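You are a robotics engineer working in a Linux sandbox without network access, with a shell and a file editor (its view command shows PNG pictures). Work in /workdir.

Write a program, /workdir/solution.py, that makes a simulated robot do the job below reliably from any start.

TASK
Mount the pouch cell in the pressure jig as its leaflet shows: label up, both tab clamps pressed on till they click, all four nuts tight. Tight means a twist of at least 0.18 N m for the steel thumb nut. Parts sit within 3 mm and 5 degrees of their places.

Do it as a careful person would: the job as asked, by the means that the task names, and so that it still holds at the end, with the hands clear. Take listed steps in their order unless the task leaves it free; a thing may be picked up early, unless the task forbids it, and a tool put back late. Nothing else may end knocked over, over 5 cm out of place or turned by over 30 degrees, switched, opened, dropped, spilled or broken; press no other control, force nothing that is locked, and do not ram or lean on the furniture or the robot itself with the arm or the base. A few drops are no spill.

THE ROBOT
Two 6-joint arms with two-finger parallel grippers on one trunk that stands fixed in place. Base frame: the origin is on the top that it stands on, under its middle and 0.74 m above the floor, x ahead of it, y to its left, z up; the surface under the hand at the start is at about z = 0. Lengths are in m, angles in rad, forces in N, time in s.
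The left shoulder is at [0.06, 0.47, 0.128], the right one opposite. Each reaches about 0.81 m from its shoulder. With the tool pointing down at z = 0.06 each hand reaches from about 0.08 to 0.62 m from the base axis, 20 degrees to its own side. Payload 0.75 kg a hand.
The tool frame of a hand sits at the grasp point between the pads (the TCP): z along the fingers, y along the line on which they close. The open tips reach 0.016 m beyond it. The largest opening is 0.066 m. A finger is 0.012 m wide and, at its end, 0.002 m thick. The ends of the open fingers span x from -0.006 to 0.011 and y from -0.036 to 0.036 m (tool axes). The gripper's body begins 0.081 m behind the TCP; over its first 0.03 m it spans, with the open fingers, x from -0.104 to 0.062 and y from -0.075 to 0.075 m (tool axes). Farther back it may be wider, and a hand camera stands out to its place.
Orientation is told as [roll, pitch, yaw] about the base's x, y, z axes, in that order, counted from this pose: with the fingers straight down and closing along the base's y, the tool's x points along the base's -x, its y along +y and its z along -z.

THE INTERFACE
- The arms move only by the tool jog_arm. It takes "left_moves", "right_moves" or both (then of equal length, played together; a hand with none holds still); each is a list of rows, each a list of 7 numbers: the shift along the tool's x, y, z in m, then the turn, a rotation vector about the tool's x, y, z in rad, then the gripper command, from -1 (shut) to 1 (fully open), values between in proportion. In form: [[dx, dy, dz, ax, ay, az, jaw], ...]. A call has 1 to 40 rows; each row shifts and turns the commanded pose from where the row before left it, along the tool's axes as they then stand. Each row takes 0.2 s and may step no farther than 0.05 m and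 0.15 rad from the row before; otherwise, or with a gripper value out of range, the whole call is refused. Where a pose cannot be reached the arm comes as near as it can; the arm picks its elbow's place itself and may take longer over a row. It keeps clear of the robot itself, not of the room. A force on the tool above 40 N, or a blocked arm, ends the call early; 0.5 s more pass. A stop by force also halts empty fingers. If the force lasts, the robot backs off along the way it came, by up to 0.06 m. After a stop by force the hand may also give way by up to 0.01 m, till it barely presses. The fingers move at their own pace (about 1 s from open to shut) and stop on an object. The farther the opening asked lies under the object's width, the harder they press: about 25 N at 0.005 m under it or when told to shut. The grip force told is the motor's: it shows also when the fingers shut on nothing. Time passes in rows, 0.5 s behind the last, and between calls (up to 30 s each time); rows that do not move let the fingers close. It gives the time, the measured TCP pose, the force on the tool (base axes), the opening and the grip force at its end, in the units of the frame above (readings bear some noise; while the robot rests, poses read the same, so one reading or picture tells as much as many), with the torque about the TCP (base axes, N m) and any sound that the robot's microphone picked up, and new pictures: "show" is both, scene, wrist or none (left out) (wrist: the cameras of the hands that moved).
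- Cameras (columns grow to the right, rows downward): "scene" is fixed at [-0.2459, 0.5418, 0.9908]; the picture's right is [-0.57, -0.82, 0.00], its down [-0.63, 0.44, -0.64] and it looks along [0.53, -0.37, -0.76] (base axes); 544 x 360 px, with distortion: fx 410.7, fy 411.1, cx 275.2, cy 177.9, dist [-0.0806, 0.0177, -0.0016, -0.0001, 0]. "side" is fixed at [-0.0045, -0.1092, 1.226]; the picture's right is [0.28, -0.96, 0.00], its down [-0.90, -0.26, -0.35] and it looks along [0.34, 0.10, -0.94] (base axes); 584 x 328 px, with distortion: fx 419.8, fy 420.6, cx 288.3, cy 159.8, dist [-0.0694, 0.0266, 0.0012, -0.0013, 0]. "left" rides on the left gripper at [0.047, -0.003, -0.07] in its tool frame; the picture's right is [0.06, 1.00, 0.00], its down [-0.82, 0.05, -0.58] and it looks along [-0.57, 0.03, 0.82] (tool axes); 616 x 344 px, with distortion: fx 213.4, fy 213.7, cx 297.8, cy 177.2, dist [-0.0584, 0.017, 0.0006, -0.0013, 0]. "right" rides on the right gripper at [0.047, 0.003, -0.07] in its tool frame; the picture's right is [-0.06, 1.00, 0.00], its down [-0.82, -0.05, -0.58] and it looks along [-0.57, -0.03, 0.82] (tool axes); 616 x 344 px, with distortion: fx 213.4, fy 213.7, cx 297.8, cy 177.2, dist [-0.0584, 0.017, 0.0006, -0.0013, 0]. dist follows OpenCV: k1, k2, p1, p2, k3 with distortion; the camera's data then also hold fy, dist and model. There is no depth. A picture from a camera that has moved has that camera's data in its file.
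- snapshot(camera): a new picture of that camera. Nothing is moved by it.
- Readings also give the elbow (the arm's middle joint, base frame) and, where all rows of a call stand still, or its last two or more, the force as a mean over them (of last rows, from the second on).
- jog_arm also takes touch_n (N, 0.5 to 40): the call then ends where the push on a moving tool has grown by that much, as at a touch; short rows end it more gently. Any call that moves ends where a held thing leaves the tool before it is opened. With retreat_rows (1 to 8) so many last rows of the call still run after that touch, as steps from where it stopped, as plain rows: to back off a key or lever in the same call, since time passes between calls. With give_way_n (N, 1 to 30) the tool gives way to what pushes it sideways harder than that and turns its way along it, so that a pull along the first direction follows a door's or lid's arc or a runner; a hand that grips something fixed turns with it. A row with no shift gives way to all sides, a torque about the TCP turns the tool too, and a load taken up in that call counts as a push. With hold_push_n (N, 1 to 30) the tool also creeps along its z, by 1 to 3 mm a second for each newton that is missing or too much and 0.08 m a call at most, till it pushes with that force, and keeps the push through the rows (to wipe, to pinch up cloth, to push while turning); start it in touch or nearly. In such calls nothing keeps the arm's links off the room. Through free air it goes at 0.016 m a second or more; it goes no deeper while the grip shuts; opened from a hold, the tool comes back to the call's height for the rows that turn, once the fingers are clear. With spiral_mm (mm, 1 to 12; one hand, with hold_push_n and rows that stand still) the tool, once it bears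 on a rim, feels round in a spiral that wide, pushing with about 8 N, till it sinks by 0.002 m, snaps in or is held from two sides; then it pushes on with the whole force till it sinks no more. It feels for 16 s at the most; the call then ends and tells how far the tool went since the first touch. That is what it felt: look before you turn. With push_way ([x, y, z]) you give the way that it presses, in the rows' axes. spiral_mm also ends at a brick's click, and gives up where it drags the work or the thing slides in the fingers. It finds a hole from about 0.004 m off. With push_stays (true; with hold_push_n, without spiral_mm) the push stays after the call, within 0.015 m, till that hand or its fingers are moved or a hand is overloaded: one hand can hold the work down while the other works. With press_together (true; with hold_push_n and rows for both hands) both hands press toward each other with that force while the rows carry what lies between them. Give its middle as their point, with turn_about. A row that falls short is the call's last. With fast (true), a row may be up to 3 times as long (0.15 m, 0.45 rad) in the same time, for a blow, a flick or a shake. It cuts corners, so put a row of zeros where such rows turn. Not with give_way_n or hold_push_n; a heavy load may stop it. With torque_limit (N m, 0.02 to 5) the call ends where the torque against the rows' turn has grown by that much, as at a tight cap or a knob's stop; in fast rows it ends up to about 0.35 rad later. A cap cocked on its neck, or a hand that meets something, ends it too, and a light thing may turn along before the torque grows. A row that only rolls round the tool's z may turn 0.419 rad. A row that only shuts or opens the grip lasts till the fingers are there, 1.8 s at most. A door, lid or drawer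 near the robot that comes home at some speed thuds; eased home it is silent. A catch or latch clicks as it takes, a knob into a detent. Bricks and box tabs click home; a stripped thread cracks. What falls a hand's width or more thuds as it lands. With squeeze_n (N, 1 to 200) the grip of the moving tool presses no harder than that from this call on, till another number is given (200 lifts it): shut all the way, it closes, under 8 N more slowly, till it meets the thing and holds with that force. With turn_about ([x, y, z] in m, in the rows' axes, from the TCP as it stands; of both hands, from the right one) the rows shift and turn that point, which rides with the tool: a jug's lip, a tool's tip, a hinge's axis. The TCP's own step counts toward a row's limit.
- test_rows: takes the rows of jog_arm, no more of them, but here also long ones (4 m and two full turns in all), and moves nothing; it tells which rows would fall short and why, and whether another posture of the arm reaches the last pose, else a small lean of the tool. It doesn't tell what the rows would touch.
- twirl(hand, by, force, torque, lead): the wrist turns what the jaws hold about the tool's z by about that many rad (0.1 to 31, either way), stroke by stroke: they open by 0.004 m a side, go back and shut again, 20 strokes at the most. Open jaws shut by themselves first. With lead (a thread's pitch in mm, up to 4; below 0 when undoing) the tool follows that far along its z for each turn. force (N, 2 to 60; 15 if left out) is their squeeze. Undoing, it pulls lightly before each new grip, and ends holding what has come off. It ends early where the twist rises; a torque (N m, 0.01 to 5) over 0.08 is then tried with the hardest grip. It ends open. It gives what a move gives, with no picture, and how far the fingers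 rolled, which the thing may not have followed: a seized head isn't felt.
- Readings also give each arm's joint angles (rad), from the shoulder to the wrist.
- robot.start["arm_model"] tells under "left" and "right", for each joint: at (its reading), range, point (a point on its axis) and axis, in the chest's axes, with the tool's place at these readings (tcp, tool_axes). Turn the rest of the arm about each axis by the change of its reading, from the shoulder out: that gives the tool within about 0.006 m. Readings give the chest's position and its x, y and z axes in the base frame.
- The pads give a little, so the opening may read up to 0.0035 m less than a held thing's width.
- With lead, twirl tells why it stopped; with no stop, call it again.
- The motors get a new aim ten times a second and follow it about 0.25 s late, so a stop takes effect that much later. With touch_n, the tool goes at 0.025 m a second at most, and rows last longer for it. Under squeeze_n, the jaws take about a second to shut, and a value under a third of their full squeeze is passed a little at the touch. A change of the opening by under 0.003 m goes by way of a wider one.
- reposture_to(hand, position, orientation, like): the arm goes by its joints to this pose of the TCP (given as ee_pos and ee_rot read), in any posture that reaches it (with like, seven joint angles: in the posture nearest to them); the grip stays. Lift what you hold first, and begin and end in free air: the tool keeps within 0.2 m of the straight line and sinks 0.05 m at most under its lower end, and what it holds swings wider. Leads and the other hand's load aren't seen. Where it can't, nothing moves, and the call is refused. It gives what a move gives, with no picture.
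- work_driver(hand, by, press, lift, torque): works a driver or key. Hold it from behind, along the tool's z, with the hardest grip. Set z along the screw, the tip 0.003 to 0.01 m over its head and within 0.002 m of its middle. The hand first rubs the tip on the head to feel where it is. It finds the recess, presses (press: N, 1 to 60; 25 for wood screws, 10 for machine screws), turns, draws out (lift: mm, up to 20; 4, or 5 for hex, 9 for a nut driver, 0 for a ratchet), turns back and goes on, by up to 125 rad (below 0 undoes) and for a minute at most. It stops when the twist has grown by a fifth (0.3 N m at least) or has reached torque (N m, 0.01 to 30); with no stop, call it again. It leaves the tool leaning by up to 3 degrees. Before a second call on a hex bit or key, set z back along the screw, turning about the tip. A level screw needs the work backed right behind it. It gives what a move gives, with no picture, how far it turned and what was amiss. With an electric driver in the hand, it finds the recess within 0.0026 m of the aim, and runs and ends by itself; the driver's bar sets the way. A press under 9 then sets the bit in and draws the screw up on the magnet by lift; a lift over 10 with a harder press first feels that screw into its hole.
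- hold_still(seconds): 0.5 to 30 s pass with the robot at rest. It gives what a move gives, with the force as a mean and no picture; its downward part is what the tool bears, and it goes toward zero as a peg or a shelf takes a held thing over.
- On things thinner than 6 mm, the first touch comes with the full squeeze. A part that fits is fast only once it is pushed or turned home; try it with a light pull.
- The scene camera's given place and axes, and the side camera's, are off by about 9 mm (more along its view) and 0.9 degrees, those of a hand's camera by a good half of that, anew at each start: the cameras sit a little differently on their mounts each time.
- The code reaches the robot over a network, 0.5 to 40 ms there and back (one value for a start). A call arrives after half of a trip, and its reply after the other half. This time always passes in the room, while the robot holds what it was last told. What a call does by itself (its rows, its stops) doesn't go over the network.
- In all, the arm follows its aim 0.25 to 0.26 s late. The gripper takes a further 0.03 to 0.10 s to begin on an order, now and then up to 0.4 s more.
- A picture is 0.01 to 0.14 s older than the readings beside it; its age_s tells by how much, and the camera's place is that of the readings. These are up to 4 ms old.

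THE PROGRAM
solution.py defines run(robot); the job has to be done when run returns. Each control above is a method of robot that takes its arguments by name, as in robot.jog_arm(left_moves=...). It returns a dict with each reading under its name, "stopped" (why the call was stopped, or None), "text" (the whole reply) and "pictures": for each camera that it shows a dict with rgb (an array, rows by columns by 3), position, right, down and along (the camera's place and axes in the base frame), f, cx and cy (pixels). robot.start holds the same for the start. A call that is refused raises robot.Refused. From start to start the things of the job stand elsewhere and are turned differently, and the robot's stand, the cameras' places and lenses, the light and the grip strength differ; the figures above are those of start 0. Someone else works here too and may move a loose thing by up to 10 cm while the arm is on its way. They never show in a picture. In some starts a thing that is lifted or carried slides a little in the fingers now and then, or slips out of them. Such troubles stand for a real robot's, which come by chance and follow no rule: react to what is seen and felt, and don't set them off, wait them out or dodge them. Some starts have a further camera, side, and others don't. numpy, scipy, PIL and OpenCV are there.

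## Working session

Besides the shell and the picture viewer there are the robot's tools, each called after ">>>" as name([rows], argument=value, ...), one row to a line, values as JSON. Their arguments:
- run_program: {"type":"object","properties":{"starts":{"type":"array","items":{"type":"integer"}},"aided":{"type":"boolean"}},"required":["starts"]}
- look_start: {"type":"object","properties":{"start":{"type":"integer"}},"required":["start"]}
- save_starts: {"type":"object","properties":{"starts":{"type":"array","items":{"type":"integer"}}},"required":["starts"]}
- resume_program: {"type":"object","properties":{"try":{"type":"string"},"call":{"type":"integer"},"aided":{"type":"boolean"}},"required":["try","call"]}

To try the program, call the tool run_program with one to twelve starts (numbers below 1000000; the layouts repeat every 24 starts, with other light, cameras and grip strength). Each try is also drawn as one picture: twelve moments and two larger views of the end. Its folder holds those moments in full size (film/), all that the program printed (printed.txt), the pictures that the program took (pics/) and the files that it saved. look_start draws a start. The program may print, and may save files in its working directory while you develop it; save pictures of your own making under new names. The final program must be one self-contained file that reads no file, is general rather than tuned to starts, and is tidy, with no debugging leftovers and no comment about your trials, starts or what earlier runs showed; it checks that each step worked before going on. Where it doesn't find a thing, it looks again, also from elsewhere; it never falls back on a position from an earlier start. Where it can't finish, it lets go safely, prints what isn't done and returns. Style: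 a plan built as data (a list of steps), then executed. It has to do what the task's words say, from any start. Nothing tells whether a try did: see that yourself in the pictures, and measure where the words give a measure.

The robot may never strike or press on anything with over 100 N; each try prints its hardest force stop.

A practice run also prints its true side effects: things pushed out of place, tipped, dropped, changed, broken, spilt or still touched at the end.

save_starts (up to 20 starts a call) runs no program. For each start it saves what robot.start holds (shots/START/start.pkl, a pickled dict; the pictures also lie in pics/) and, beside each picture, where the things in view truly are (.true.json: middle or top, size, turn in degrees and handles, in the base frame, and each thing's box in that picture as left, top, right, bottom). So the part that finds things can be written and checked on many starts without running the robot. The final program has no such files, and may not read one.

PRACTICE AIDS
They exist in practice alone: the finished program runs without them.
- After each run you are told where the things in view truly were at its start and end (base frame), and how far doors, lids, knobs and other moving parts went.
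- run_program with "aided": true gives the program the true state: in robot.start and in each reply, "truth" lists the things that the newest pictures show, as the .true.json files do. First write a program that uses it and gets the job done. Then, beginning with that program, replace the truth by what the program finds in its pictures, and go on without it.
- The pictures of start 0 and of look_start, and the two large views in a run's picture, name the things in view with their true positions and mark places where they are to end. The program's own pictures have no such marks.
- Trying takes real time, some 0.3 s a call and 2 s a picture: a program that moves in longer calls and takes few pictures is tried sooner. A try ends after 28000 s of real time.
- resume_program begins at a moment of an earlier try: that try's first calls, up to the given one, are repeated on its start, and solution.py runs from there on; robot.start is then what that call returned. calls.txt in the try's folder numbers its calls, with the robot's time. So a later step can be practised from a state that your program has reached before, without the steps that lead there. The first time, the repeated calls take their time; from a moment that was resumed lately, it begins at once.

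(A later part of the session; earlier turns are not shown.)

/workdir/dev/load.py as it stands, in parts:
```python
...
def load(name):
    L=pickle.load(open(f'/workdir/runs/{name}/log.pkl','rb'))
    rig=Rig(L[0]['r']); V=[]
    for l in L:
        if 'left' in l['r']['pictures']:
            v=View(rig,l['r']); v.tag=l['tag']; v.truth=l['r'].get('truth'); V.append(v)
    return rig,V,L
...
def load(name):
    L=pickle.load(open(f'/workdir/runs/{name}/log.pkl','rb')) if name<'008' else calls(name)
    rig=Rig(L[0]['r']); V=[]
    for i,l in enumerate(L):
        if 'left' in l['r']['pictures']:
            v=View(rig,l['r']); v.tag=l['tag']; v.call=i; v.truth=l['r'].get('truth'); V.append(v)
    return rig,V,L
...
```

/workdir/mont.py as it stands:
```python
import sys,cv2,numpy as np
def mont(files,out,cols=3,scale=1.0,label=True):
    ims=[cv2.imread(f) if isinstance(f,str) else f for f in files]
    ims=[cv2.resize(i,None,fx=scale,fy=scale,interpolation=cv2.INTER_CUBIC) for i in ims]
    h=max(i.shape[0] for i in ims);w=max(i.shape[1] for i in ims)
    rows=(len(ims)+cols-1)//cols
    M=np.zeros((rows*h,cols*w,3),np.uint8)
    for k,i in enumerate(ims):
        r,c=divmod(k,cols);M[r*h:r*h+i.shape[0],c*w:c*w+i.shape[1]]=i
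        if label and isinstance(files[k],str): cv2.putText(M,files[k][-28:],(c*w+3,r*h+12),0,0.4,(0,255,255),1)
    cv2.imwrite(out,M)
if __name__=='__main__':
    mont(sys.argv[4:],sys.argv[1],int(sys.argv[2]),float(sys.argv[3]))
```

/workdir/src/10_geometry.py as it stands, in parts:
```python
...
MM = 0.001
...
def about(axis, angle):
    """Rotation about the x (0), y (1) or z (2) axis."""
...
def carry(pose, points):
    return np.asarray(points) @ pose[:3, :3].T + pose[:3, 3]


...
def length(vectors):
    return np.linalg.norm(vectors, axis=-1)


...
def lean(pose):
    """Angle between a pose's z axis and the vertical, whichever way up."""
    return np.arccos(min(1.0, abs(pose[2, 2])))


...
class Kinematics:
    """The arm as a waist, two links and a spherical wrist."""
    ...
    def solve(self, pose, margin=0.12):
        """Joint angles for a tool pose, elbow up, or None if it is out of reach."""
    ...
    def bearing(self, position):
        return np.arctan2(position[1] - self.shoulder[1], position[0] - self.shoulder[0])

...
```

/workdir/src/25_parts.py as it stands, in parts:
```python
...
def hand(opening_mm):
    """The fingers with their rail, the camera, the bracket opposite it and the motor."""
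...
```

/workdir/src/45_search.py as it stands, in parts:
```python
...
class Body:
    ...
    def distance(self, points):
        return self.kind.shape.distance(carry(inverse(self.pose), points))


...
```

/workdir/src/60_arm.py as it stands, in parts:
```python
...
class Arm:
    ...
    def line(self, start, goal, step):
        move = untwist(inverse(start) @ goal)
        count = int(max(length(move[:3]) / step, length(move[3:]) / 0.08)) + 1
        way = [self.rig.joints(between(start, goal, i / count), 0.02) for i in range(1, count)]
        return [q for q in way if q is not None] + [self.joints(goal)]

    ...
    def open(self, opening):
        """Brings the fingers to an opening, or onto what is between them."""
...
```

```bash
cd /workdir && cat src/80_mount* src/90_run*; cat build.py dev/rec.py dev/ed.py
```

```text
# ---------------------------------------------------------------- mounting

NUDGES = MM * np.vstack([np.zeros((2, 3)), 0.7 * spokes(4), 1.4 * spokes(6)])
GUIDE_MOUTH = 19.5 * MM     # from this height over the base the guides lead a pad or the cell down
BLADE = 9 * MM
LEAD_IN = 3.5 * MM          # the bare tip of a post, over which a nut slides
PITCH = 1.25 * MM
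# Ways in which the jig may have been pushed; the first is not at all.
SHOVES = [frame(offset, about(2, degrees * DEG))
          for degrees in (0, -7, 7) for offset in MM * np.vstack([np.zeros(3), 8 * spokes(6)])]
WOUND = 2.75                # how far the wrist rolls either way in a stroke
SNUG, TIGHT = 0.12, 0.185   # N m


class Fitter(Handler):
    """Mounts parts on the jig."""

    def __init__(self, robot):
        super().__init__(robot)
        self.unsure = None          # the part last brought to the jig and its seat, till it is seen to sit there

    @property
    def jig(self):
        for jig in self.bench.loose(JIG):
            return jig
        raise Trouble("the jig is not in sight")

    def mounted(self, kind, place):
        return next((body for body in self.bench.bodies if body.kind is kind and body.seat is not None
                     and length(body.seat[:2, 3] - MM * np.array(place[:2])) < 5 * MM), None)

    def refit_jig(self, views):
        """Follows the jig by its own edges and those of the parts on it; tells whether the pictures show it."""
        jig = self.jig
        riders = [body for body in self.bench.bodies if body.seat is not None]
        whole = Shape(*JIG.shape.pieces, *[piece.moved(body.seat) for body in riders for piece in body.kind.shape.pieces])
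        blockers = self.bench.near(jig.middle, 0.1, jig, *riders)

        def fitted(start, doubt):
            pose = fit(whole, start, views, blockers, doubt, (8, 4, 2))
            return agreement(whole, pose, views, blockers), pose

        sliding, rocking = doubt_of(2, 0.01, 0.01, 1.5), doubt_of(2, 2, 2, 1.5)
        score, pose = fitted(jig.pose, sliding)
        s0=score #DBG
        if score < 1.5 * Bench.CONVINCING:
            score, pose = clearly_best([(score, pose), *[fitted(jig.pose @ shove, sliding) for shove in SHOVES[1:]]])
        s1=score #DBG
        score, pose = clearly_best([(score, pose), fitted(pose, rocking)])
        d=untwist(inverse(jig.pose)@pose);log('  jig',d[:3]/MM,d[3:]/DEG,'%.2f %.2f %.2f'%(s0,s1,score)) #DBG
        if score > Bench.CONVINCING:
            jig.pose = pose
        for body in riders:
            body.pose = jig.pose @ body.seat
        return score > Bench.CONVINCING

    def recover(self):
        """Empties the hand, then makes sure of the jig, which may have been pushed."""
        super().recover()
        for nudge in (0.0, 0.2, -0.2) if self.bench else ():
            if self.bench.loose(JIG) and self.refit_jig(self.look_round(self.jig)):
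                break
            views, before = self.tour(nudge), self.bench.loose(JIG)
            self.bench.bodies = [body for body in self.bench.bodies if body.kind is not JIG]
            self.bench.search(JIG, Evidence(views, *WORK_AREA), views)
            self.bench.bodies += [] if self.bench.loose(JIG) else before

    def over(self, seat, height):
        """The tool pose that has the held part so high over its seat."""
        return self.jig.pose @ shifted(seat, height * UP) @ self.grip.hold

    def height_over(self, seat):
        return (inverse(self.jig.pose @ seat) @ self.arm.tool @ inverse(self.grip.hold))[2, 3]

    def sight(self):
        """Measures the held part and the jig in one picture, and gives that picture."""
        view = self.arm.look()
        self.check_hold(view)
        if lean(self.grip.hold) > 14 * DEG:
            raise Trouble(f"the {self.held.kind.name} has turned too far in the fingers")
        bare = in_sight(view, self.jig.skin, [(self.held.kind.shape, self.held.pose)])[1].mean()
        log('  bare %.2f'%bare) #DBG
        if bare > 0.2 and not self.refit_jig([view]):
            raise Trouble("the jig is not where it was")
        return view

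    def bring(self, kind, place, mouth, release=0.0):
        """Fetches a part and holds it just over the mouth of its place; gives the seat with the turn chosen."""
        self.fetch(kind, self.jig.pose @ frame(MM * np.array(place) + release * UP))
        seat = shifted(inverse(self.jig.pose) @ self.grip.end, -release * UP)
        self.unsure = self.held, seat
        among_posts = abs(place[1]) < 45
        above = self.over(seat, (POST_HEIGHT + 22 - place[2]) * MM if among_posts else mouth + 30 * MM)
        behind = above @ frame((-20 * MM, 0, 0))
        self.travel(behind if among_posts and self.rig.joints(behind) is not None else above)
        view = self.sight()
        if kind is NUT:
            post = self.jig.pose @ frame(seat[:3, 3] * [1, 1, 0])
            tip = fit(post_tip_shape(), post, [view], [(NUT.shape, self.held.pose)], doubt_of(1.5, 0.01, 0.01, 0.01))
            seat = shifted(seat, (inverse(post) @ tip)[:3, 3])
            log('  post',(inverse(post) @ tip)[:3, 3]/MM,'%.2f'%agreement(post_tip_shape(),tip,[view],[]),NCALL) #DBG
        self.arm.glide(shifted(self.over(seat, 0), (self.arm.tool - self.over(seat, 0))[2, 3] * UP),
                       self.over(seat, mouth + 7 * MM))
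        self.check_hold(self.arm.look())
        return seat

    def enter(self, seat, mouth, depth):
        """Lowers the held part by some depth into the mouth of its seat; from the rim it lifts and tries beside."""
        for nudge in NUDGES:
            aimed = shifted(seat, nudge)
            self.arm.settle(self.over(aimed, mouth + 2 * MM), 0.7 * MM)
            self.arm.push(self.over(aimed, mouth - depth))
            log('   enter',nudge[:2]/MM,self.arm.miss(self.over(seat, mouth - depth))/MM,self.arm.reply['left_ft_force']) #DBG
            if self.height_over(seat) < mouth - 0.4 * depth and length(self.arm.miss(self.over(seat, 0))[:2]) < 4 * MM:
                return
            self.arm.push(self.over(seat, mouth + 7 * MM))
            self.sight()
        raise Trouble(f"the {self.held.kind.name} does not go onto its seat")

    def sits(self, body, seat, views):
        """Whether pictures show a body on its seat; where they show it near there, that becomes its pose."""
        self.refit_jig(views)
        shape, blockers = body.kind.shape, self.bench.near(self.jig.middle, 0.1, body)
        pose = fit(shape, self.jig.pose @ seat, views, blockers, doubt_of(2, 2, 3, 3))
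        score = agreement(shape, pose, views, blockers)
        off = inverse(self.jig.pose @ seat) @ pose
        d=untwist(off);log(' VERIFY',len(views),d[:3]/MM,d[3:]/DEG,'%.2f'%score,NCALL);SHOW(views,Body(body.kind,pose)) #DBG
        if score < Bench.CONVINCING:
            return False
        body.pose, body.score = pose, score
        askew = length(rotvec(off[:3, :3])) if body.kind.period else lean(off)
        return (length(off[:2, 3]) < 2.3 * MM and abs(off[2, 3]) < 2.5 * MM
                and askew < max(3.2 * DEG, 2 * MM / shape.size))

    def verify(self, body, seat):
        """Books a body as mounted if it is seen on its seat, at a glance or from all round."""
        self.arm.open(WIDEST)
        body.seat = None
        if (self.sits(body, seat, [self.arm.look()])
                or self.sits(body, seat, self.look_round(Body(body.kind, self.jig.pose @ seat)))):
            body.seat, body.pose, self.unsure = seat, self.jig.pose @ seat, None
        return body.seat is not None

    def sits_after_all(self):
        """Whether the part of an attempt that went wrong has come to sit on its place nonetheless."""
        return self.unsure is not None and self.unsure[0] in self.bench.bodies and self.verify(*self.unsure)

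    def press_down(self, body, seat, depth):
        """Presses on the middle of a body with the shut fingertips, aiming that far under its top."""
        top = body.kind.shape.skin[:, 2].max()
        touch = (self.jig.pose @ seat @ pointing_down(top * UP, heading(self.grip.hold) + np.pi)
                 @ frame(-FINGERTIP))
        self.arm.open(4 * MM)
        self.travel(shifted(touch, 30 * MM * UP))
        self.arm.glide(shifted(touch, 10 * MM * UP))
        self.arm.push(shifted(touch, -depth * UP), 2 * MM)
        log('   pressed',self.arm.miss(touch)/MM,self.arm.reply['left_ft_force']) #DBG
        self.arm.push(shifted(touch, 70 * MM * UP), 10 * MM)

    def lay_in(self, kind, place):
        """Lays a pad or the cell between the guides."""
        if self.sits_after_all():
            return
        release = GUIDE_MOUTH - place[2] * MM
        seat = self.bring(kind, place, release + 8 * MM, release)
        body = self.held
        self.arm.settle(self.over(seat, release + 6 * MM), 0.6 * MM)
        self.arm.push(self.over(seat, release))
        log('   laid',self.arm.miss(self.over(seat,release))/MM,self.arm.reply['left_ft_force']) #DBG
        self.let_go(4 * MM, 80 * MM)
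        if self.verify(body, seat):
            return
        if length((body.pose - self.jig.pose @ seat)[:2, 3]) < 3 * MM:
            self.press_down(body, seat, 2 * MM)
        if not self.verify(body, seat):
            raise Trouble(f"the {kind.name} does not lie flat between the guides")

    def clicked(self):
        """Whether a catch was heard to take, and not to let go again."""
        return [sound for sound in self.arm.sounds if sound in ("snap", "click", "pop")][-1:] not in ([], ["pop"])

    def clip_on(self, kind, place):
        """Presses a clamp onto its terminal till it clicks."""
        if self.clicked() and self.sits_after_all():
            return
        self.arm.sounds.clear()
        seat = self.bring(kind, place, BLADE)
        body = self.held
        self.enter(seat, BLADE, 5 * MM)
        for depth in MM * np.array([2.5, 4, 5.5]):
            self.arm.push(self.over(seat, -depth), 2 * MM)
            log('   clip',depth/MM,self.arm.miss(self.over(seat,0))/MM,self.arm.reply['left_ft_force']) #DBG
            if self.clicked():
                break
        self.let_go(8 * MM, 50 * MM)
        for depth in MM * np.array([4, 7]):
            if not self.clicked():
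                self.press_down(body, seat, depth)
        if not self.clicked() or not self.verify(body, seat):
            raise Trouble(f"the {kind.name} has not clicked onto its terminal")

    def thread_on(self, kind, place):
        """Lowers a plate or a spring down the posts."""
        if self.sits_after_all():
            return
        mouth = (POST_HEIGHT - place[2]) * MM
        seat = self.bring(kind, place, mouth)
        body = self.held
        self.enter(seat, mouth, 7 * MM)
        self.arm.push(self.over(seat, 0), 5 * MM)
        log('   down',self.arm.miss(self.over(seat,0))/MM,self.arm.reply['left_ft_force']) #DBG
        if self.height_over(seat) > 4 * MM:
            raise Trouble(f"the {kind.name} does not go all the way down")
        self.let_go(7 * MM, mouth + 20 * MM)
        if not self.verify(body, seat):
            raise Trouble(f"the {kind.name} does not sit on its place")

    def round_nut(self, nut, start, end, pitch=0.0, step=0.4):
        """Joint angles that take the fingers round a nut, from one angle of the wrist to another."""
        def tool(yaw, sunk):
            return (nut.pose @ pointing_down(MM * np.array(NUT_PINCH.point) - sunk * UP, yaw)
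                    @ frame((-NUT_PINCH.ahead * MM, 0, -PINCH_DEPTH)))

        straight = self.rig.kinematics.bearing(nut.middle) - heading(nut.pose)
        straight -= self.arm.joints(tool(straight, 0))[5]
        return [self.arm.joints(tool(straight + angle, pitch * (start - angle) / (2 * np.pi)))
                for angle in np.linspace(start, end, int(abs(end - start) / step) + 2)]

    def spot_nut(self, nut):
        """Finds a nut on its post anew, and with it the axis to turn about."""
        view = self.arm.look()
        self.refit_jig([view])
        seen = fit(NUT.shape, nut.pose, [view], [], doubt_of(2, 1, 0.3, 1), (10, 5, 2))
        score = edge_agreement(NUT.shape, seen, [view], [])
        off = (inverse(nut.pose) @ seen)[:3, 3]
        log('   nut',off/MM,'z %.1f %.2f'%((nut.seat[2,3]+off[2])/MM,score),NCALL,TRUTH(self,nut));SHOW([view],Body(NUT,seen)) #DBG
        if score < Bench.CONVINCING or length(off[:2]) > 4 * MM:
            raise Trouble("the nut is not to be seen on its post")
        nut.seat = shifted(nut.seat, 0.5 * off[2] * UP)
        nut.pose = self.jig.pose @ nut.seat @ frame(off * [1, 1, 0])

    def reach_nut(self, nut):
        """Brings the open fingers, wound back, round a nut on its post."""
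        arm = self.arm
        arm.jaws = (NUT_PINCH.width + 14) * MM
        self.travel(shifted(self.rig.tool(self.round_nut(nut, WOUND, WOUND)[0]), LIFT * UP))
        self.spot_nut(nut)
        around = self.rig.tool(self.round_nut(nut, WOUND, WOUND)[0])
        arm.glide(shifted(around, 16 * MM * UP))
        arm.glide(around)
        arm.settle(around, MM)
        self.spot_nut(nut)

    def wind_back(self, nut):
        self.arm.jaws = (NUT_PINCH.width + 10) * MM
        self.arm.follow(self.round_nut(nut, self.arm.q[5], WOUND), wait=2, fast=True)
        log('   back',self.arm.miss(self.arm.goal)/MM) #DBG
        self.arm.learn()
        self.spot_nut(nut)

    def turn_nut(self, nut, angle, torque, step):
        """Grips a nut and turns it on by an angle; tells whether it has resisted with that torque before."""
        arm, start = self.arm, self.arm.q[5]
        arm.open(NUT_PINCH.width * MM - SQUEEZE)
        if abs(arm.opening - (NUT_PINCH.width - 1) * MM) > 3 * MM:
            raise Trouble("the fingers have not closed on the nut")
        log('   grip %.1f %.1fN'%(arm.opening/MM,arm.reply['left_gripper_force']),carry(inverse(arm.tool),nut.middle)/MM,arm.reply['left_ft_force']) #DBG
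        arm.follow(self.round_nut(nut, start, start - angle, PITCH, step), fast=True, torque_limit=torque)
        resisted = arm.resisted
        log('   turn %.2f of %.1f lim %.2f %s z %.1f T %.3f op %.1f'%(start-arm.q[5],angle,torque,resisted,nut.seat[2,3]/MM,arm.reply['left_torque'][2],arm.opening/MM),carry(inverse(arm.tool),nut.middle)/MM,arm.reply['left_ft_force']) #DBG
        if resisted and torque > SNUG:
            # The wrist overruns the stop and comes back, which may undo the nut a little.
            arm.follow(self.round_nut(nut, arm.q[5], arm.q[5] - 0.24, PITCH, step))
            log('   on %.2f T %.3f op %.1f'%(start-arm.q[5],arm.reply['left_torque'][2],arm.opening/MM),carry(inverse(arm.tool),nut.middle)/MM,arm.reply['left_ft_force']) #DBG
        sunk = frame(PITCH * (arm.q[5] - start) / (2 * np.pi) * UP)
        nut.seat, nut.pose = nut.seat @ sunk, nut.pose @ sunk
        return resisted

    def leave_nut(self):
        self.arm.open((NUT_PINCH.width + 12) * MM)
        self.arm.push(shifted(self.arm.tool, LIFT * UP), 10 * MM)
        self.arm.resync()

    def screw_on(self, kind, place):
        """Sets a nut on its post and runs it down till it is snug on the top plate."""
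        self.sits_after_all()
        nut = self.mounted(kind, place)
        if nut and self.verify(nut, nut.seat):
            self.reach_nut(nut)
        else:
            seat = self.bring(kind, (*place[:2], POST_HEIGHT - LEAD_IN / MM), LEAD_IN)
            self.enter(seat, LEAD_IN, 4.5 * MM)
            nut, self.held, self.unsure = self.held, None, None
            nut.seat, nut.pose = frame((*MM * np.array(place[:2]), seat[2, 3])), self.jig.pose @ seat
        for _ in range(12):
            gap = nut.seat[2, 3] - place[2] * MM
            if self.turn_nut(nut, self.arm.q[5] + WOUND, SNUG, 0.4 if gap > 1.3 * MM else 0.25) and gap < 3 * MM:
                return self.leave_nut()
            self.wind_back(nut)
        raise Trouble("the nut does not run down its post")

    def tighten(self, place, wanted):
        """Turns a nut on in short strokes till it resists; if the fingers slip, down to just over what the job asks."""
        nut = self.mounted(NUT, place)
        self.reach_nut(nut)
        for torque in np.linspace(wanted, TIGHT, 8).tolist():
            if self.turn_nut(nut, 0.65, torque, 0.07):
                print(f"The nut at {place} resists {torque:.3f} N m.")
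                self.arm.open((NUT_PINCH.width + 12) * MM);self.spot_nut(nut) #DBG
                return self.leave_nut()
            self.wind_back(nut)
        raise Trouble("the nut does not get tight")


# ---------------------------------------------------------------- the plan

ATTEMPTS = 5


@dataclass
class Step:
    words: str
    action: object      # a method of Fitter; it raises Trouble unless it sees or feels that it has worked
    arguments: tuple = ()


def build_plan():
    """The steps in the leaflet's order; places are in mm from the middle of the cell's bed."""
    posts = list(enumerate(POSTS, 1))
    return [
        Step("look the table over", Fitter.get_bearings),
        Step("lay in the lower pad", Fitter.lay_in, (PAD, (0, 0, 0))),
        Step("lay in the cell, label up", Fitter.lay_in, (CELL, (0, 0, 8))),
        Step("press on the red clamp", Fitter.clip_on, (RED_CLAMP, (16, -68.5, 13.5))),
        Step("press on the black clamp", Fitter.clip_on, (BLACK_CLAMP, (-16, -68.5, 13.5))),
        Step("lay in the upper pad", Fitter.lay_in, (PAD, (0, 0, 18))),
        Step("put on the pressure plate", Fitter.thread_on, (PRESSURE_PLATE, (0, 0, 26))),
        *[Step(f"put on spring {n}", Fitter.thread_on, (SPRING, (*post, 34.5))) for n, post in posts],
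        Step("put on the top plate", Fitter.thread_on, (TOP_PLATE, (0, 0, 64))),
        *[Step(f"screw on nut {n}", Fitter.screw_on, (NUT, (*post, 72))) for n, post in posts],
        *[Step(f"tighten nut {n}", Fitter.tighten, (post, 0.235)) for n, post in posts],
        *[Step(f"go over nut {n} again", Fitter.tighten, (post, 0.205)) for n, post in posts],
    ]


def succeeds(robot, words, action, *arguments):
    try:
        action(*arguments)
    except (Trouble, robot.Refused) as trouble:
        print(f"{words}: {trouble}")
        log('TROUBLE',words,trouble,NCALL,[f.name for f in traceback.extract_tb(trouble.__traceback__)][1:]) #DBG
        return False
    return True


def carry_out(robot, fitter, step):
    """Tries a step till it has worked; after each failure the hand is emptied and drawn clear."""
    for _ in range(ATTEMPTS):
        if succeeds(robot, step.words, step.action, fitter, *step.arguments):
            return True
        if not any(succeeds(robot, "get clear", fitter.recover) for _ in range(3)):
            break
    return False


def run(robot):
    fitter = Fitter(robot)
    steps = build_plan()
    steps = BEGIN(fitter, steps) #DBG
    while steps and carry_out(robot, fitter, steps[0]):
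        steps.pop(0)
        DONE(fitter, steps) #DBG
    succeeds(robot, "draw the hand clear", fitter.clear_off)
    print("Not done: " + "; ".join(step.words for step in steps) if steps else "The cell is mounted.")
"""build.py [extra files]: concatenates src/*.py (+ extras) into solution.py"""
import sys,glob
open('solution.py','w').write(''.join(open(f).read() for f in sorted(glob.glob('src/*.py'))+sys.argv[1:]))


# ---- DEV recorder
import pickle, time, traceback
np.set_printoptions(precision=1, suppress=True, linewidth=200)
LOG = []; TAG = ['']; OUT = open('log.txt', 'w'); PK = open('calls.pkl', 'wb'); NCALL=[0]
def log(*a): print(*a, file=OUT, flush=True)
class Rec:
    def __init__(s, robot):
        s._r = robot; s.start = robot.start; s.Refused = robot.Refused; s.last = robot.start
        if robot.start['t']>1:
            o=pickle.load(open('/workdir/runs/'+RES.split('/')[0]+'/calls.pkl','rb'))['r'];s.start={**robot.start,'pictures':o['pictures'],'arm_model':o['arm_model']}
        pickle.dump(dict(tag='start', name='start', kw={}, r=s.start), PK)
    def __getattr__(s, name):
        def call(**kw):
            r = getattr(s._r, name)(**kw); NCALL[0]+=1
            if 'left_ee_pos' in r: s.last = r
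            if name=='snapshot': LASTT[0]=r.get('truth')
            pickle.dump(dict(tag=TAG[0], name=name, kw=kw, r={**s.last, **r}), PK); PK.flush()
            return r
        return call
GL=[];SH=[];SHF=open('shown.pkl','wb')
def SHOW(views,*bodies):
    for v in views: pickle.dump((NCALL[0],TAG[0],cv2.imencode('.jpg',v.rgb,[1,97])[1],v.q,v.opening,[(b.kind.name,b.pose.copy()) for b in bodies]),SHF);SHF.flush()
def dump(f):
    pickle.dump(dict(GL=GL,SH=SH,errors=f.rig.errors,stand=f.rig.stand,gains=f.rig.gains),open('dbg.pkl','wb'))
def state(f,left=0):
    pickle.dump(dict(left=left,errors=f.rig.errors,stand=f.rig.stand,gains=f.rig.gains,aim=f.arm.aim,jaws=f.arm.jaws,bias=f.arm.bias,bodies=[(b.kind.name,b.pose,b.score,b.seat) for b in f.bench.bodies]),open('state%d.pkl'%NCALL[0],'wb'))
def restore(f,path):
    D=pickle.load(open('/workdir/runs/'+path,'rb'));KN={k.name:k for k in KINDS};f.rig.adopt(D['errors']);f.rig.stand=D['stand'];f.rig.gains=D['gains'];f.arm.aim=D['aim'];f.arm.jaws=D['jaws'];f.arm.bias=D['bias']
    f.bench=Bench(Body(MAT,D['bodies'][0][1]),f.rig.kinematics.shoulder);f.bench.bodies+=[Body(KN[a],P,sc,se) for a,P,sc,se in D['bodies'][2:]]
FIT=[];RES='025_start2/state584.pkl';LASTT=[None]
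def TRUTH(f,b):
    T=LASTT[0] or [];T=[t for t in T if 'nut' in t['name'] and length(t['centre']-b.middle)<.03]+[t for t in T if t['name']=='jig base']
    return [(round(t['centre'][0]*1e3),round(t['centre'][1]*1e3),round(t['centre'][2]*1e3),t['yaw']) for t in T]
def BEGIN(f,steps):
    FIT.append(f)
    if f.arm.robot.start['t']>1:
        NCALL[0]=int(RES.split('state')[1][:-4]);restore(f,RES);steps=steps[-pickle.load(open('/workdir/runs/'+RES,'rb'))['left']:]
    DONE(f,steps);return steps
def DONE(f,steps):
    if f.bench: state(f,len(steps))
    if steps: TAG[0]=steps[0].words
    log('==',steps[0].words if steps else 'ALL DONE',NCALL,f.arm.robot.last['t'],time.strftime('%H:%M'))
_run=run
def run(robot):
    try: _run(Rec(robot))
    except Exception: log('CRASH',traceback.format_exc())
    dump(FIT[0])
import glob
def sub(f,a,b,cnt=1):
    f=glob.glob('/workdir/src/%s*'%f)[0] if len(f)<3 else f
    s=open(f).read();assert a in s,(f,a);open(f,'w').write(s.replace(a,b,cnt))
def cut(f,a,z,b):
    """replace from the start of a up to (not including) z"""
    f=glob.glob('/workdir/src/%s*'%f)[0] if len(f)<3 else f
    s=open(f).read();i=s.index(a);j=s.index(z,i+1) if z else len(s);open(f,'w').write(s[:i]+b+s[j:])
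```

```bash
cd /workdir && cat dev/x_body.py; head -c 2500 runs/032_start0/log.txt; cat dev/load.py; cat st lg; head -30 dev/pl.py
```

```text
def run(robot):
    arm=Arm(robot);K=arm.rig.kinematics;arm.resync();arm.swing(pointing_down(K.shoulder*[1,1,0]+about(2,-.8)@[.26,0,.12],-.8));rng=np.random.default_rng(int(robot.start['left_ee_pos'][0]*1e4));D=[]
    while len(D)<450:
        b=rng.uniform(-1.4,0);P=frame(K.shoulder*[1,1,0]+about(2,b)@[rng.uniform(.09,.2),0,rng.uniform(.015,.09)],about(2,b)@about(0,rng.uniform(-.3,.3))@about(1,np.pi-rng.uniform(-.9,.15))@about(2,rng.uniform(-2.9,2.9)))
        if K.solve(P) is None: continue
        j=float(rng.choice([-1,0,1]))
        r=robot.test_rows(left_moves=[[*untwist(inverse(K.forward(arm.aim))@P).tolist(),j]])
        if len(D)<12: log({k:v for k,v in r.items() if k!='pictures'})
        D.append((P,j,r['text']))
    pickle.dump(D,open('body.pkl','wb'))
{'stopped': None, 'text': 'every row is in reach', 'every row is in reach': '', 'truth': [{'name': 'jig base', 'centre': [0.307, 0.212, 0.056], 'size': [0.13, 0.135, 0.099], 'yaw': 14.0, 'tilt': 0, 'foot_top_z': [0.006, 0.105]}, {'name': 'silicone pad', 'centre': [0.108, 0.233, 0.004], 'size': [0.05, 0.06, 0.008], 'yaw': -144.0, 'tilt': 0, 'foot_top_z': [0.0, 0.008]}, {'name': 'silicone pad', 'centre': [0.156, 0.364, 0.004], 'size': [0.05, 0.06, 0.008], 'yaw': -3.0, 'tilt': 0, 'foot_top_z': [0.0, 0.008]}, {'name': 'pouch cell', 'centre': [0.4, 0.422, 0.011], 'size': [0.05, 0.096, 0.01], 'yaw': -37.0, 'tilt': 0, 'foot_top_z': [0.006, 0.016]}, {'name': 'pressure plate', 'centre': [0.475, 0.28, 0.02], 'size': [0.124, 0.084, 0.027], 'yaw': -90.0, 'tilt': 0, 'foot_top_z': [0.006, 0.033]}, {'name': 'black top plate', 'centre': [0.475, 0.12, 0.021], 'size': [0.124, 0.084, 0.03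], 'yaw': -90.0, 'tilt': 0, 'foot_top_z': [0.006, 0.036]}, {'name': 'blue spring', 'centre': [0.336, 0.089, 0.021], 'size': [0.016, 0.016, 0.03], 'yaw': -14.0, 'tilt': 0, 'foot_top_z': [0.006, 0.036]}, {'name': 'blue spring', 'centre': [0.174, 0.188, 0.015], 'size': [0.016, 0.016, 0.03], 'yaw': -28.0, 'tilt': 0, 'foot_top_z': [0.0, 0.03]}, {'name': 'blue spring', 'centre': [0.274, 0.09, 0.021], 'size': [0.016, 0.016, 0.03], 'yaw': -112.0, 'tilt': 0, 'foot_top_z': [0.006, 0.036]}, {'name': 'blue spring', 'centre': [0.419, -0.055, 0.021], 'size': [0.016, 0.016, 0.03], 'yaw': -92.0, 'tilt': 0, 'foot_top_z': [0.006, 0.036]}, {'name': 'black tab clamp', 'centre': [0.535, 0.018, 0.016], 'size': [0.019, 0.027, 0.027], 'yaw': 38.0, 'tilt': 25, 'foot_top_z': [-0.002, 0.034]}, {'name': 'red tab clamp', 'centre': [0.299, 0.422, 0.016], 'size': [0.019, 0.027, 0.027], 'yaw': -95.0, 'tilt': 25, 'foot_top_z': [-0.002, 0.034]}, {'name': 'steel thumb nut', 'centre': [0.071, 0.107, 0.007], 'size': [0.028, 0.028, 0.014], 'yaw': 79.0, 'tilt': 0, 'foot_top_z': [0.0, 0.014]}, {'name': 'steel thumb nut', 'centre': [0.134, 0.13, 0.007], 'size': [0.028, 0.028, 0.014], 'yaw': 98.0, 'tilt': 0, 'foot_top_z': [0.0, 0.014]}, {'name': 'steel thumb nut', 'centre': [0.117, -0.058, 0.007], 'size': [0.028, 0.028, 0.014], 'yaw': 43.0, 'tilt': 0, 'foot_top_z': [0.0, 0.014]}, {'name': 'steel thumb nut', 'centre': [0.505, -0.058, 0.013], 'size': [0.028, 0.028, 0.014], 'yaw': 144.0, 'tilt': 0, 'foot_top_z': [0.006, 0.02]}]}
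{'stopped': None, 'text': 'every row is in reach', 'every row is in reach': '', 'truth': [{'name': 'jig baseimport glob,pickle,sys,time,os
sys.path.insert(0,'/workdir')
for _f in sorted(glob.glob('/workdir/src/*.py')):
    exec(compile(open(_f).read(),_f,'exec'),globals())
from mont import mont
np.set_printoptions(precision=1,suppress=True,linewidth=190)
def load(name):
    L=pickle.load(open(f'/workdir/runs/{name}/log.pkl','rb'))
    rig=Rig(L[0]['r']); V=[]
    for l in L:
        if 'left' in l['r']['pictures']:
            v=View(rig,l['r']); v.tag=l['tag']; v.truth=l['r'].get('truth'); V.append(v)
    return rig,V,L
def loadc(name,which=1):
    rig,V,L=load(name); rig.adopt(pickle.load(open(f'/workdir/v/cal_{name}.pkl','rb'))[which]); return rig,V,L
def tpose(t): return frame(t['centre'],about(2,t['yaw']*DEG))
def slab(v,pose,half,ppm,grid=10):
    """picture of the pose's xy plane; half=(hx,hy) mm"""
    w,h=int(2*half[0]*ppm),int(2*half[1]*ppm)
    A=np.array([[MM/ppm,0,-half[0]*MM],[0,-MM/ppm,half[1]*MM],[0,0,0],[0,0,1]])
    Hh=v.projection@pose@A
    im=cv2.warpPerspective(v.rgb[:,:,::-1],Hh,(w,h),flags=cv2.INTER_CUBIC|cv2.WARP_INVERSE_MAP)
    m=cv2.warpPerspective(v.open_pixels(),Hh,(w,h),flags=cv2.WARP_INVERSE_MAP)>0
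    return im,m
def gridon(im,half,ppm,grid=10):
    im=np.ascontiguousarray(im.astype(np.uint8));o=im.copy()
    for a in range(-200,201,grid):
        x=int(round((a+half[0])*ppm));y=int(round((half[1]-a)*ppm))
        cv2.line(o,(x,0),(x,9999),(0,255,0),1);cv2.line(o,(0,y),(9999,y),(0,255,0),1)
    im=cv2.addWeighted(im,.75,o,.25,0)
    for a in range(-200,201,grid):
        x=int(round((a+half[0])*ppm));y=int(round((half[1]-a)*ppm))
        cv2.putText(im,str(a),(x,10),0,.35,(0,255,255));cv2.putText(im,str(a),(0,y),0,.35,(0,255,255))
    return im
def medslab(V,pose,half,ppm):
    S=[slab(v,pose,half,ppm) for v in V]
    return gridon(sum(i*m[...,None].astype(float) for i,m in S)/np.maximum(sum(m[...,None].astype(float) for i,m in S),1),half,ppm)
def draw(v,items,scale=3,crop=True,blockers=(),size=None):
    im=cv2.resize(v.rgb[:,:,::-1],None,fx=scale,fy=scale,interpolation=cv2.INTER_CUBIC);allp=[]
    for sh,P in items:
        pts=carry(P,sh.outline(carry(inverse(P),v.camera[:3,3])))
        px,seen=in_sight(v,pts,[*items,*blockers]);allp+=list(px[seen])
        for u in px[seen]: cv2.circle(im,tuple(int(a) for a in np.round(((u+.5)*scale-.5)*16)),12,(0,255,0),-1,cv2.LINE_AA,4)
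    if crop and allp:
        a=np.array(allp);c=(a.min(0)+a.max(0))/2;r=(a.max(0)-a.min(0)).max()/2+8
        im=cv2.getRectSubPix(im,(int(2*r*scale),)*2,tuple(c*scale))
    if size: im=cv2.resize(im,(size,size),interpolation=cv2.INTER_AREA)
    return im
def fitdims(make,dims,cases,fixed=(),rounds=(3,2,2,2,2),sd=2.):
    """cases: list of [pose,views]; joint fit of poses and dimensions"""
    keys=[k for k in dims if k not in fixed];dims=dict(dims);n=len(keys)
    for reach in rounds:
        mk=lambda d,v:make(**d,**({'w':v.opening/MM} if 'w' in make.__code__.co_varnames[:make.__code__.co_argcount] else {}))
        A=[];O=[];W=[];cache={}
        for ci,(P,views) in enumerate(cases):
            for v in views:
                key=round(v.opening,4) if 'w' in make.__code__.co_varnames[:make.__code__.co_argcount] else 0
                if key not in cache: cache[key]=(mk(dims,v),[mk({**dims,k:dims[k]+1e-5},v) for k in keys])
                sh,sh2=cache[key]
                s,o,w,seen=find_edges(v,sh,P,[],reach);eye=carry(inverse(P),v.camera[:3,3])
                a=np.zeros((len(s),n+6*len(cases)));a[:,n+6*ci:n+6*ci+6]=s;o0=sh.outline(eye)
                for j,t in enumerate(sh2): a[:,j]=(((t.outline(eye)-o0)[seen]@P[:3,:3].T)*s[:,:3]).sum(1)/1e-5
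                A.append(a);O.append(o);W.append(w)
        A,O,W=map(np.vstack,(A,O,W));x=np.zeros(A.shape[1]);pr=np.diag(np.r_[[sd**-2]*n,([1e4]*3+[100]*3)*len(cases)])
        for width in np.geomspace(reach/2,.5,10):
            sh_=W*np.exp(-.5*((O-(A@x)[:,None])/width)**2);t=sh_.sum(1)+1e-9;B=A.T*t/(t+.2)/(2*width)**2
            x=np.linalg.solve(B@A+pr,B@((sh_*O).sum(1)/t))
        for j,k in enumerate(keys): dims[k]+=x[j]
        for ci,c in enumerate(cases):
            d=x[n+6*ci:n+6*ci+6];c[0]=frame(c[0][:3,3]+d[:3],rot(d[3:])@c[0][:3,:3])
    e=np.sqrt(np.diag(np.linalg.inv(B@A+pr)))
    print(' '.join(f'{k}={dims[k]:.2f}({e[j]:.2f})' for j,k in enumerate(keys)))
    return dims
def calls(name,what='calls'):
    f=open(f'/workdir/runs/{name}/{what}.pkl','rb');L=[]
    while True:
        try: L.append(pickle.load(f))
        except Exception: return L
def load(name):
    L=pickle.load(open(f'/workdir/runs/{name}/log.pkl','rb')) if name<'008' else calls(name)
    rig=Rig(L[0]['r']); V=[]
    for i,l in enumerate(L):
        if 'left' in l['r']['pictures']:
            v=View(rig,l['r']); v.tag=l['tag']; v.call=i; v.truth=l['r'].get('truth'); V.append(v)
    return rig,V,L
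def loadc(name,which=1):
    rig,V,L=load(name);f=f'/workdir/v/cal_{name}.pkl'
    if not os.path.exists(f):
        rig.calibrate([v for v in V if v.tag=='survey']);pickle.dump((rig.errors,rig.errors),open(f,'wb'))
    rig.adopt(pickle.load(open(f,'rb'))[which]); return rig,V,L

def loadc(name,which=1):
    rig,V,L=load(name);f=f'/workdir/v/cal_{name}.pkl';S=[v for v in V if v.tag=='survey'];rig.balance(S)
    if not os.path.exists(f):
        calibrate(rig,S,match_features(S));pickle.dump((rig.errors,rig.errors),open(f,'wb'))
    rig.adopt(pickle.load(open(f,'rb'))[which]);[v.place() for v in V]; return rig,V,L
#!/bin/bash
# st batch : troubles of each run, short
for r in runs/$1*; do echo "## ${r#runs/} $(grep '^==' $r/log.txt | tail -1)"; grep 'TROUBLE\|CRASH\|HEARD.*\(pop\|thud\|crack\)\|Error' $r/log.txt | sed "s/the arm did not get through: //; s/(the readings are from after the stop)//; s/; the commanded pose is now the measured one//; s/stopped in row [0-9]* (left hand): //; s/TROUBLE//; s/'//g; s/, follow, play//; s/bring, fetch, //" | cut -c1-170 | head -${2:-6}; done
#!/bin/bash
# lg run [from pattern]
grep -v '^    \|array(\|^$\|^  File\|^Traceback' runs/$1/log.txt | sed -n "/${2:-.}/,/${3:-NEVER}/p" | cut -c1-220
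from det import *
KN={k.name:k for k in KINDS+[MAT]}
def scene(n):
    L=pickle.load(open(f'shots/{int(n[9:])%24}/start.pkl','rb'));rig=Rig(L);st,D=pickle.load(open(f'v/det2_{n}.pkl','rb'));rig.stand=st
    B=Bench(Body(MAT,D[0][1]),rig.kinematics.shoulder);B.bodies+=[Body(KN[a],KN[a].righted(P)) for a,P in D[1:] if a in KN];return rig,B
SE={PAD:(0,0,0),CELL:(0,0,8),RED_CLAMP:(16,-68.5,14),BLACK_CLAMP:(-16,-68.5,14),PRESSURE_PLATE:(0,0,26),SPRING:(50,30,34),TOP_PLATE:(0,0,64),NUT:(50,30,82)}
def one(n):
    rig,B=scene(n);jig=B.loose(JIG)[0];o=[];t0=time.time()
    for b in B.bodies:
        if b.kind not in SE: continue
        p=Planner(rig,B,b);g=p.choose([(jig.pose@frame(np.array(SE[b.kind])*MM)@s,0) for s in b.kind.spins()],True)
        s='%s%s'%(b.kind.name[:2],'%.0f'%g.cost if g else '-')
        if not g or g.cost>7:
            g=p.detour()
            s+='(%.0f,%.0f>%.0f%s)'%(g.cost,lean(b.pose@g.hold)/DEG,lean(g.end@g.hold)/DEG,('L' if lean(g.end)>.6 else '')+('S' if not np.allclose(g.hold,g.taking) else '')) if g else '(NONE)'
        o.append(s)
    print(n[9:],'%.0fs'%(time.time()-t0),*o,flush=True)
if __name__=='__main__':
    import multiprocessing as mp
    with mp.Pool(2) as p: p.map(one,[n for n in G if (len(sys.argv)<2 or n[9:] in sys.argv[1:])],1)
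```

```bash
cd /workdir && cat > dev/b1.py <<'E'
from load import *
import collections
D=pickle.load(open('/workdir/runs/032_start0/body.pkl','rb'))
st=pickle.load(open('/workdir/shots/0/start.pkl','rb'));K=Kinematics(st)
C=collections.Counter(re.sub(r'[-\d.]+','#',t) for _,_,t in D)
for k,v in C.most_common(): print(v,k[:300])
print(K.shoulder)
R=[]
for P,j,t in D:
    bad='body' in t
    g=round((j+1)*33)
    sh=hand(g);pts=carry(P,sh.points);up=sh.points[:,2]<-.05
    r=K.distance(pts)
    R.append((bad,r[up].min(),r[~up].min(),length(pts[~up]-K.shoulder*[1,1,.47]).min(),K.distance(P[:3,3]),P[2,3],j,lean(P)))
R=np.array(R)
import matplotlib;matplotlib.use('Agg');import matplotlib.pyplot as plt
f,a=plt.subplots(1,3,figsize=(16,6))
a[0].scatter(R[:,1],R[:,3],c=R[:,0],cmap='coolwarm',s=10);a[0].set_xlabel('waist');a[0].set_ylabel('foot')
a[1].scatter(R[:,4],R[:,5],c=R[:,0],cmap='coolwarm',s=10);a[1].set_xlabel('r tcp');a[1].set_ylabel('z')
a[2].scatter(R[:,4],R[:,7],c=R[:,0],cmap='coolwarm',s=10);a[2].set_xlabel('r tcp');a[2].set_ylabel('lean')
plt.savefig('/workdir/v/a.png',dpi=70)
E
cd dev && python b1.py
```

```text
203 every row is in reach
187 left hand would fall short: row # (row #: the arm would meet the robot's body; short by # m and # rad; no clear posture reaches the last pose from here)
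52 left hand would fall short: row # (row #: the arm would meet the robot's body; short by # m and # rad; no clear posture reaches the last pose from here; it does with the tool turned by [#, #, #] rad about the base axes)
5 left hand would fall short: row # (row #: joint # at its end (# is at the shoulder); short by # m and # rad; another posture of the arm reaches the last pose)
2 left hand would fall short: row # (row #: the arm would meet the robot's body; short by # m and # rad; another posture of the arm reaches the last pose)
1 left hand would fall short: row # (row #: joint # at its end (# is at the shoulder); short by # m and # rad; no clear posture reaches the last pose from here)
[0.1 0.5 0.1]Traceback (most recent call last):
  File "/workdir/dev/b1.py", line 16, in <module>
    import matplotlib;matplotlib.use('Agg');import matplotlib.pyplot as plt
    ^^^^^^^^^^^^^^^^^
ModuleNotFoundError: No module named 'matplotlib'
```

```bash
cd /workdir && cat > dev/sc.py <<'E'
import numpy as np,cv2
def scat(x,y,c,xl='',yl='',S=480):
    im=np.full((S,S,3),255,np.uint8);x=np.array(x,float);y=np.array(y,float)
    f=lambda v,a:(v-a.min())/(np.ptp(a)+1e-12)*(S-70)+45
    for t in np.linspace(x.min(),x.max(),6): cv2.line(im,(int(f(t,x)),0),(int(f(t,x)),S),(225,)*3);cv2.putText(im,'%.3g'%t,(int(f(t,x))-15,S-18),0,.38,(0,0,0))
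    for t in np.linspace(y.min(),y.max(),6): cv2.line(im,(0,S-int(f(t,y))),(S,S-int(f(t,y))),(225,)*3);cv2.putText(im,'%.3g'%t,(0,S-int(f(t,y))),0,.38,(0,0,0))
    for a,b,k in zip(x,y,c): cv2.circle(im,(int(f(a,x)),S-int(f(b,y))),2,[(255,0,0),(0,0,255),(0,160,0),(0,0,0),(200,0,200)][int(k)%5],-1)
    cv2.putText(im,xl+' / '+yl,(S//2-50,S-4),0,.45,(0,0,0));return im
E
cd dev && sed -i '/^import matplotlib/,$d' b1.py && cat >> b1.py <<'E'
from sc import scat
cv2.imwrite('/workdir/v/a.png',np.hstack([scat(R[:,1],R[:,3],R[:,0],'waist','foot'),scat(R[:,4],R[:,5],R[:,0],'r','z'),scat(R[:,4],R[:,7],R[:,0],'r','lean')]))
E
python b1.py >/dev/null
```

```text
(no output)
```

View /workdir/v/a.png

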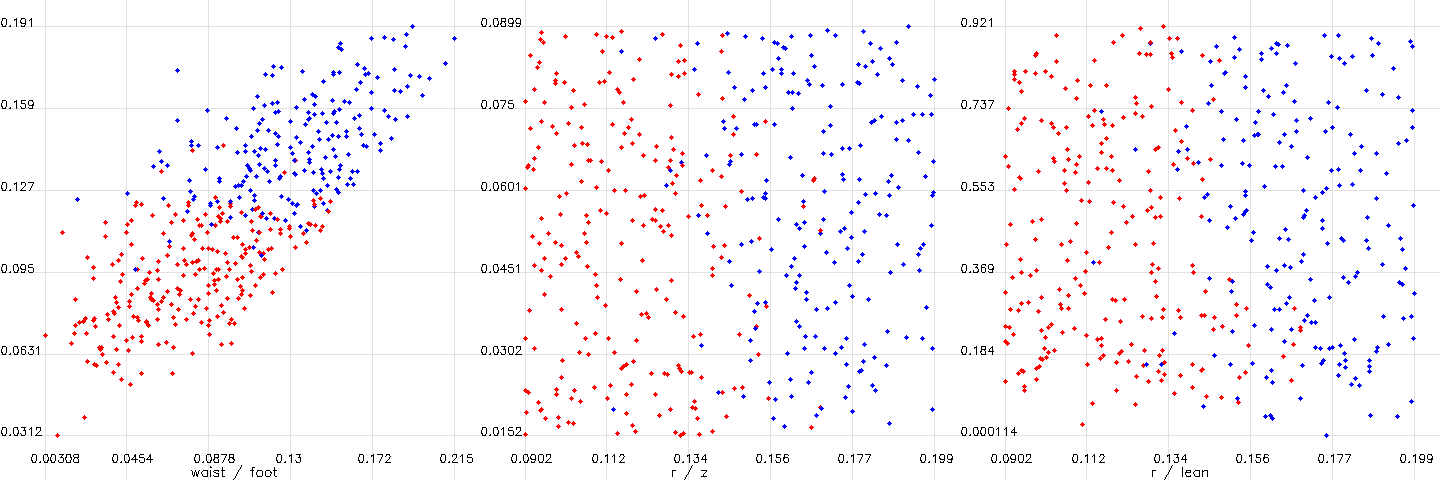

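```bash
cd /workdir && cat > dev/b2.py <<'E'
from load import *
from scipy.optimize import minimize
np.set_printoptions(precision=1)
D=pickle.load(open('/workdir/runs/032_start0/body.pkl','rb'))
st=pickle.load(open('/workdir/shots/0/start.pkl','rb'));K=Kinematics(st)
D=[d for d in D if 'at its end' not in d[2]]
P=np.array([d[0] for d in D]);J=np.array([d[1] for d in D]);Y=np.array(['body' in d[2] for d in D])
S=K.shoulder*[1,1,0]
def clear(p,P=P,J=J,mode=0):
    p=p*MM;o=[]
    for k in range((len(p)-4)//5):
        x,y,z,r,gj=p[4+5*k:9+5*k]
        for s in (-1,1):
            c=P[:,:3,3]+P[:,:3,0]*x+P[:,:3,1]*(s*(y+gj*J))[:,None]+P[:,:3,2]*z-S-[p[0],p[1],0]
            dz=c[:,2]-np.clip(c[:,2],p[2]-abs(p[3]),p[2]+abs(p[3]))
            o.append(np.hypot(length(c[:,:2]),dz)-r)
    return np.min(o,0)
def loss(p,w): return np.log1p(np.logaddexp(0,np.where(Y,1,-1)*clear(p)/w)).sum()
rng=np.random.default_rng(0)
for n in (1,2):
  res=[]
  for t in range(8):
    p=np.r_[0,0,50,20,np.tile([0,20,-30,130,0],n)]+rng.normal(size=4+5*n)*10
    for w in (8e-3,3e-3,1e-3): p=minimize(loss,p,args=(w,),method='BFGS',options=dict(maxiter=150)).x
    res.append((loss(p,1e-3),((clear(p)<0)!=Y).sum(),p))
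  for r in sorted(res,key=first)[:3]: print(n,'%.1f'%r[0],r[1],r[2])
p=sorted(res,key=first)[0][2]
for i in np.flatnonzero((clear(p)<0)!=Y): print(i,'%.1f'%(clear(p)[i]/MM),np.round(K.solve(P[i]),2),J[i],D[i][2][40:200])
E
cd dev && python b2.py
```

```text
1 24.5 13 [ 20.5 -13.3  44.4 -14.9  -2.1  26.  -19.3 119.3   0.4]
1 24.5 13 [ 20.5 -13.3  44.7  14.6  -2.1  26.  -19.3 119.3   0.4]
1 24.5 13 [ 20.5 -13.3  44.7  14.6  -2.1  26.  -19.3 119.3   0.4]
2 15.8 6 [ 18.8  -8.9  37.3 -18.6  -6.3  42.2 -78.2 132.4   4.7  -1.7  25.8  -1.2 111.6   0.1]
2 17.3 7 [ 17.3  -9.1  40.1  16.7 -12.6  53.  -91.9 133.1   4.4  -0.2  25.4  -7.5 116.2   2. ]
2 23.3 13 [ 20.7 -13.7  43.4  13.7  -0.4  31.2 -57.5  89.8 -62.3  -2.4  25.1 -17.  118.1   2. ]
111 4.8 [ 0.8  0.1  2.3 -0.1  1.6  2.5] 0.0 : the arm would meet the robot's body; short by 0.003 m and 0.052 rad; no clear posture reaches the last pose from here; it does with the tool turned by [-0.227
140 -14.1 [ 0.3 -0.2  2.4 -0.   1.5 -1.6] 0.0 
172 7.6 [ 0.1 -0.2  2.4 -0.1  1.5  0.5] 0.0 : the arm would meet the robot's body; short by 0.007 m and 0.035 rad; no clear posture reaches the last pose from here; it does with the tool turned by [0.122,
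231 -15.0 [ 0.8 -0.1  2.4 -0.1  1.6 -2.4] 0.0 
261 -2.5 [-0.   0.1  2.3  0.   1.5 -1.5] -1.0 
339 5.9 [1.1 0.  2.3 0.  1.6 1. ] 0.0 : the arm would meet the robot's body; short by 0.004 m and 0.035 rad; no clear posture reaches the last pose from here; it does with the tool turned by [0.209,
```

```bash
cd /workdir && cat > dev/b3.py <<'E'
from load import *
from scipy.optimize import minimize
D=pickle.load(open('/workdir/runs/032_start0/body.pkl','rb'))
st=pickle.load(open('/workdir/shots/0/start.pkl','rb'));K=Kinematics(st)
D=[d for d in D if 'at its end' not in d[2]]
P=np.array([d[0] for d in D]);J=np.array([d[1] for d in D]);Y=np.array(['body' in d[2] for d in D])
S=K.shoulder*[1,1,0]
H=hand(66).points;H=H[H[:,2]>-.115][::4]
W=np.array([carry(p,H)-S for p in P]).astype(float)
WR=np.array([w@about(2,K.bearing(p[:3,3]-K.hand*p[:3,2])) for w,p in zip(W,P)])
def box(p,W):
    q=np.stack([W[...,0]-p[0]*MM,np.abs(W[...,1])-p[1]*MM,W[...,2]-p[2]*MM],-1);return (length(np.maximum(q,0))+np.minimum(q.max(-1),0)).min(1)-p[3]*MM
def cyl(p,W):
    q=np.stack([length(W[...,:2]-p[:2]*MM)-p[4]*MM,W[...,2]-p[2]*MM],-1);return (length(np.maximum(q,0))+np.minimum(q.max(-1),0)).min(1)-p[3]*MM
def sph(p,W): return length(W-p[:3]*MM).min(1)-p[3]*MM
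for nm,f,w,p in (('box',box,W,[60,60,70,30]),('boxr',box,WR,[60,60,70,30]),('cyl',cyl,W,[0,0,70,30,80]),('sph',sph,W,[0,0,50,110])):
    p=np.array(p,float)
    def loss(p,s): return np.log1p(np.logaddexp(0,np.where(Y,1,-1)*f(p,w)/s)).sum()
    for s in (5e-3,1e-3): p=minimize(loss,p,args=(s,),method='BFGS',options=dict(maxiter=40)).x
    c=f(p,w);print(nm,'%.1f'%loss(p,1e-3),((c<0)!=Y).sum(),p,np.sort(c[(c<0)!=Y])/MM)
E
cd dev && python b3.py
```

```text
box 30.8 15 [39.5 35.4 55.3 68.6] [-17.   -9.9  -6.2  -6.   -5.8  -4.8  -3.9  -2.4   0.3   2.2   2.8   3.1   3.4   6.5   7.6]
boxr 18.0 11 [98.4 36.7 78.  13.1] [-7.6 -6.5 -4.1 -2.7 -1.3 -0.2  0.2  0.7  1.   2.1  3.3]
cyl 15.9 9 [10.5 -3.7 80.8  8.3 95.8] [-5.6 -5.5 -3.7 -2.1 -1.6 -1.   1.3  1.5  2.9]
sph 30.0 13 [  7.1  -0.1  45.6 110.1] [-25.  -15.4 -14.5  -9.8  -8.7  -8.6  -7.7  -0.8   1.    2.4   3.1   3.4   6.2]
```

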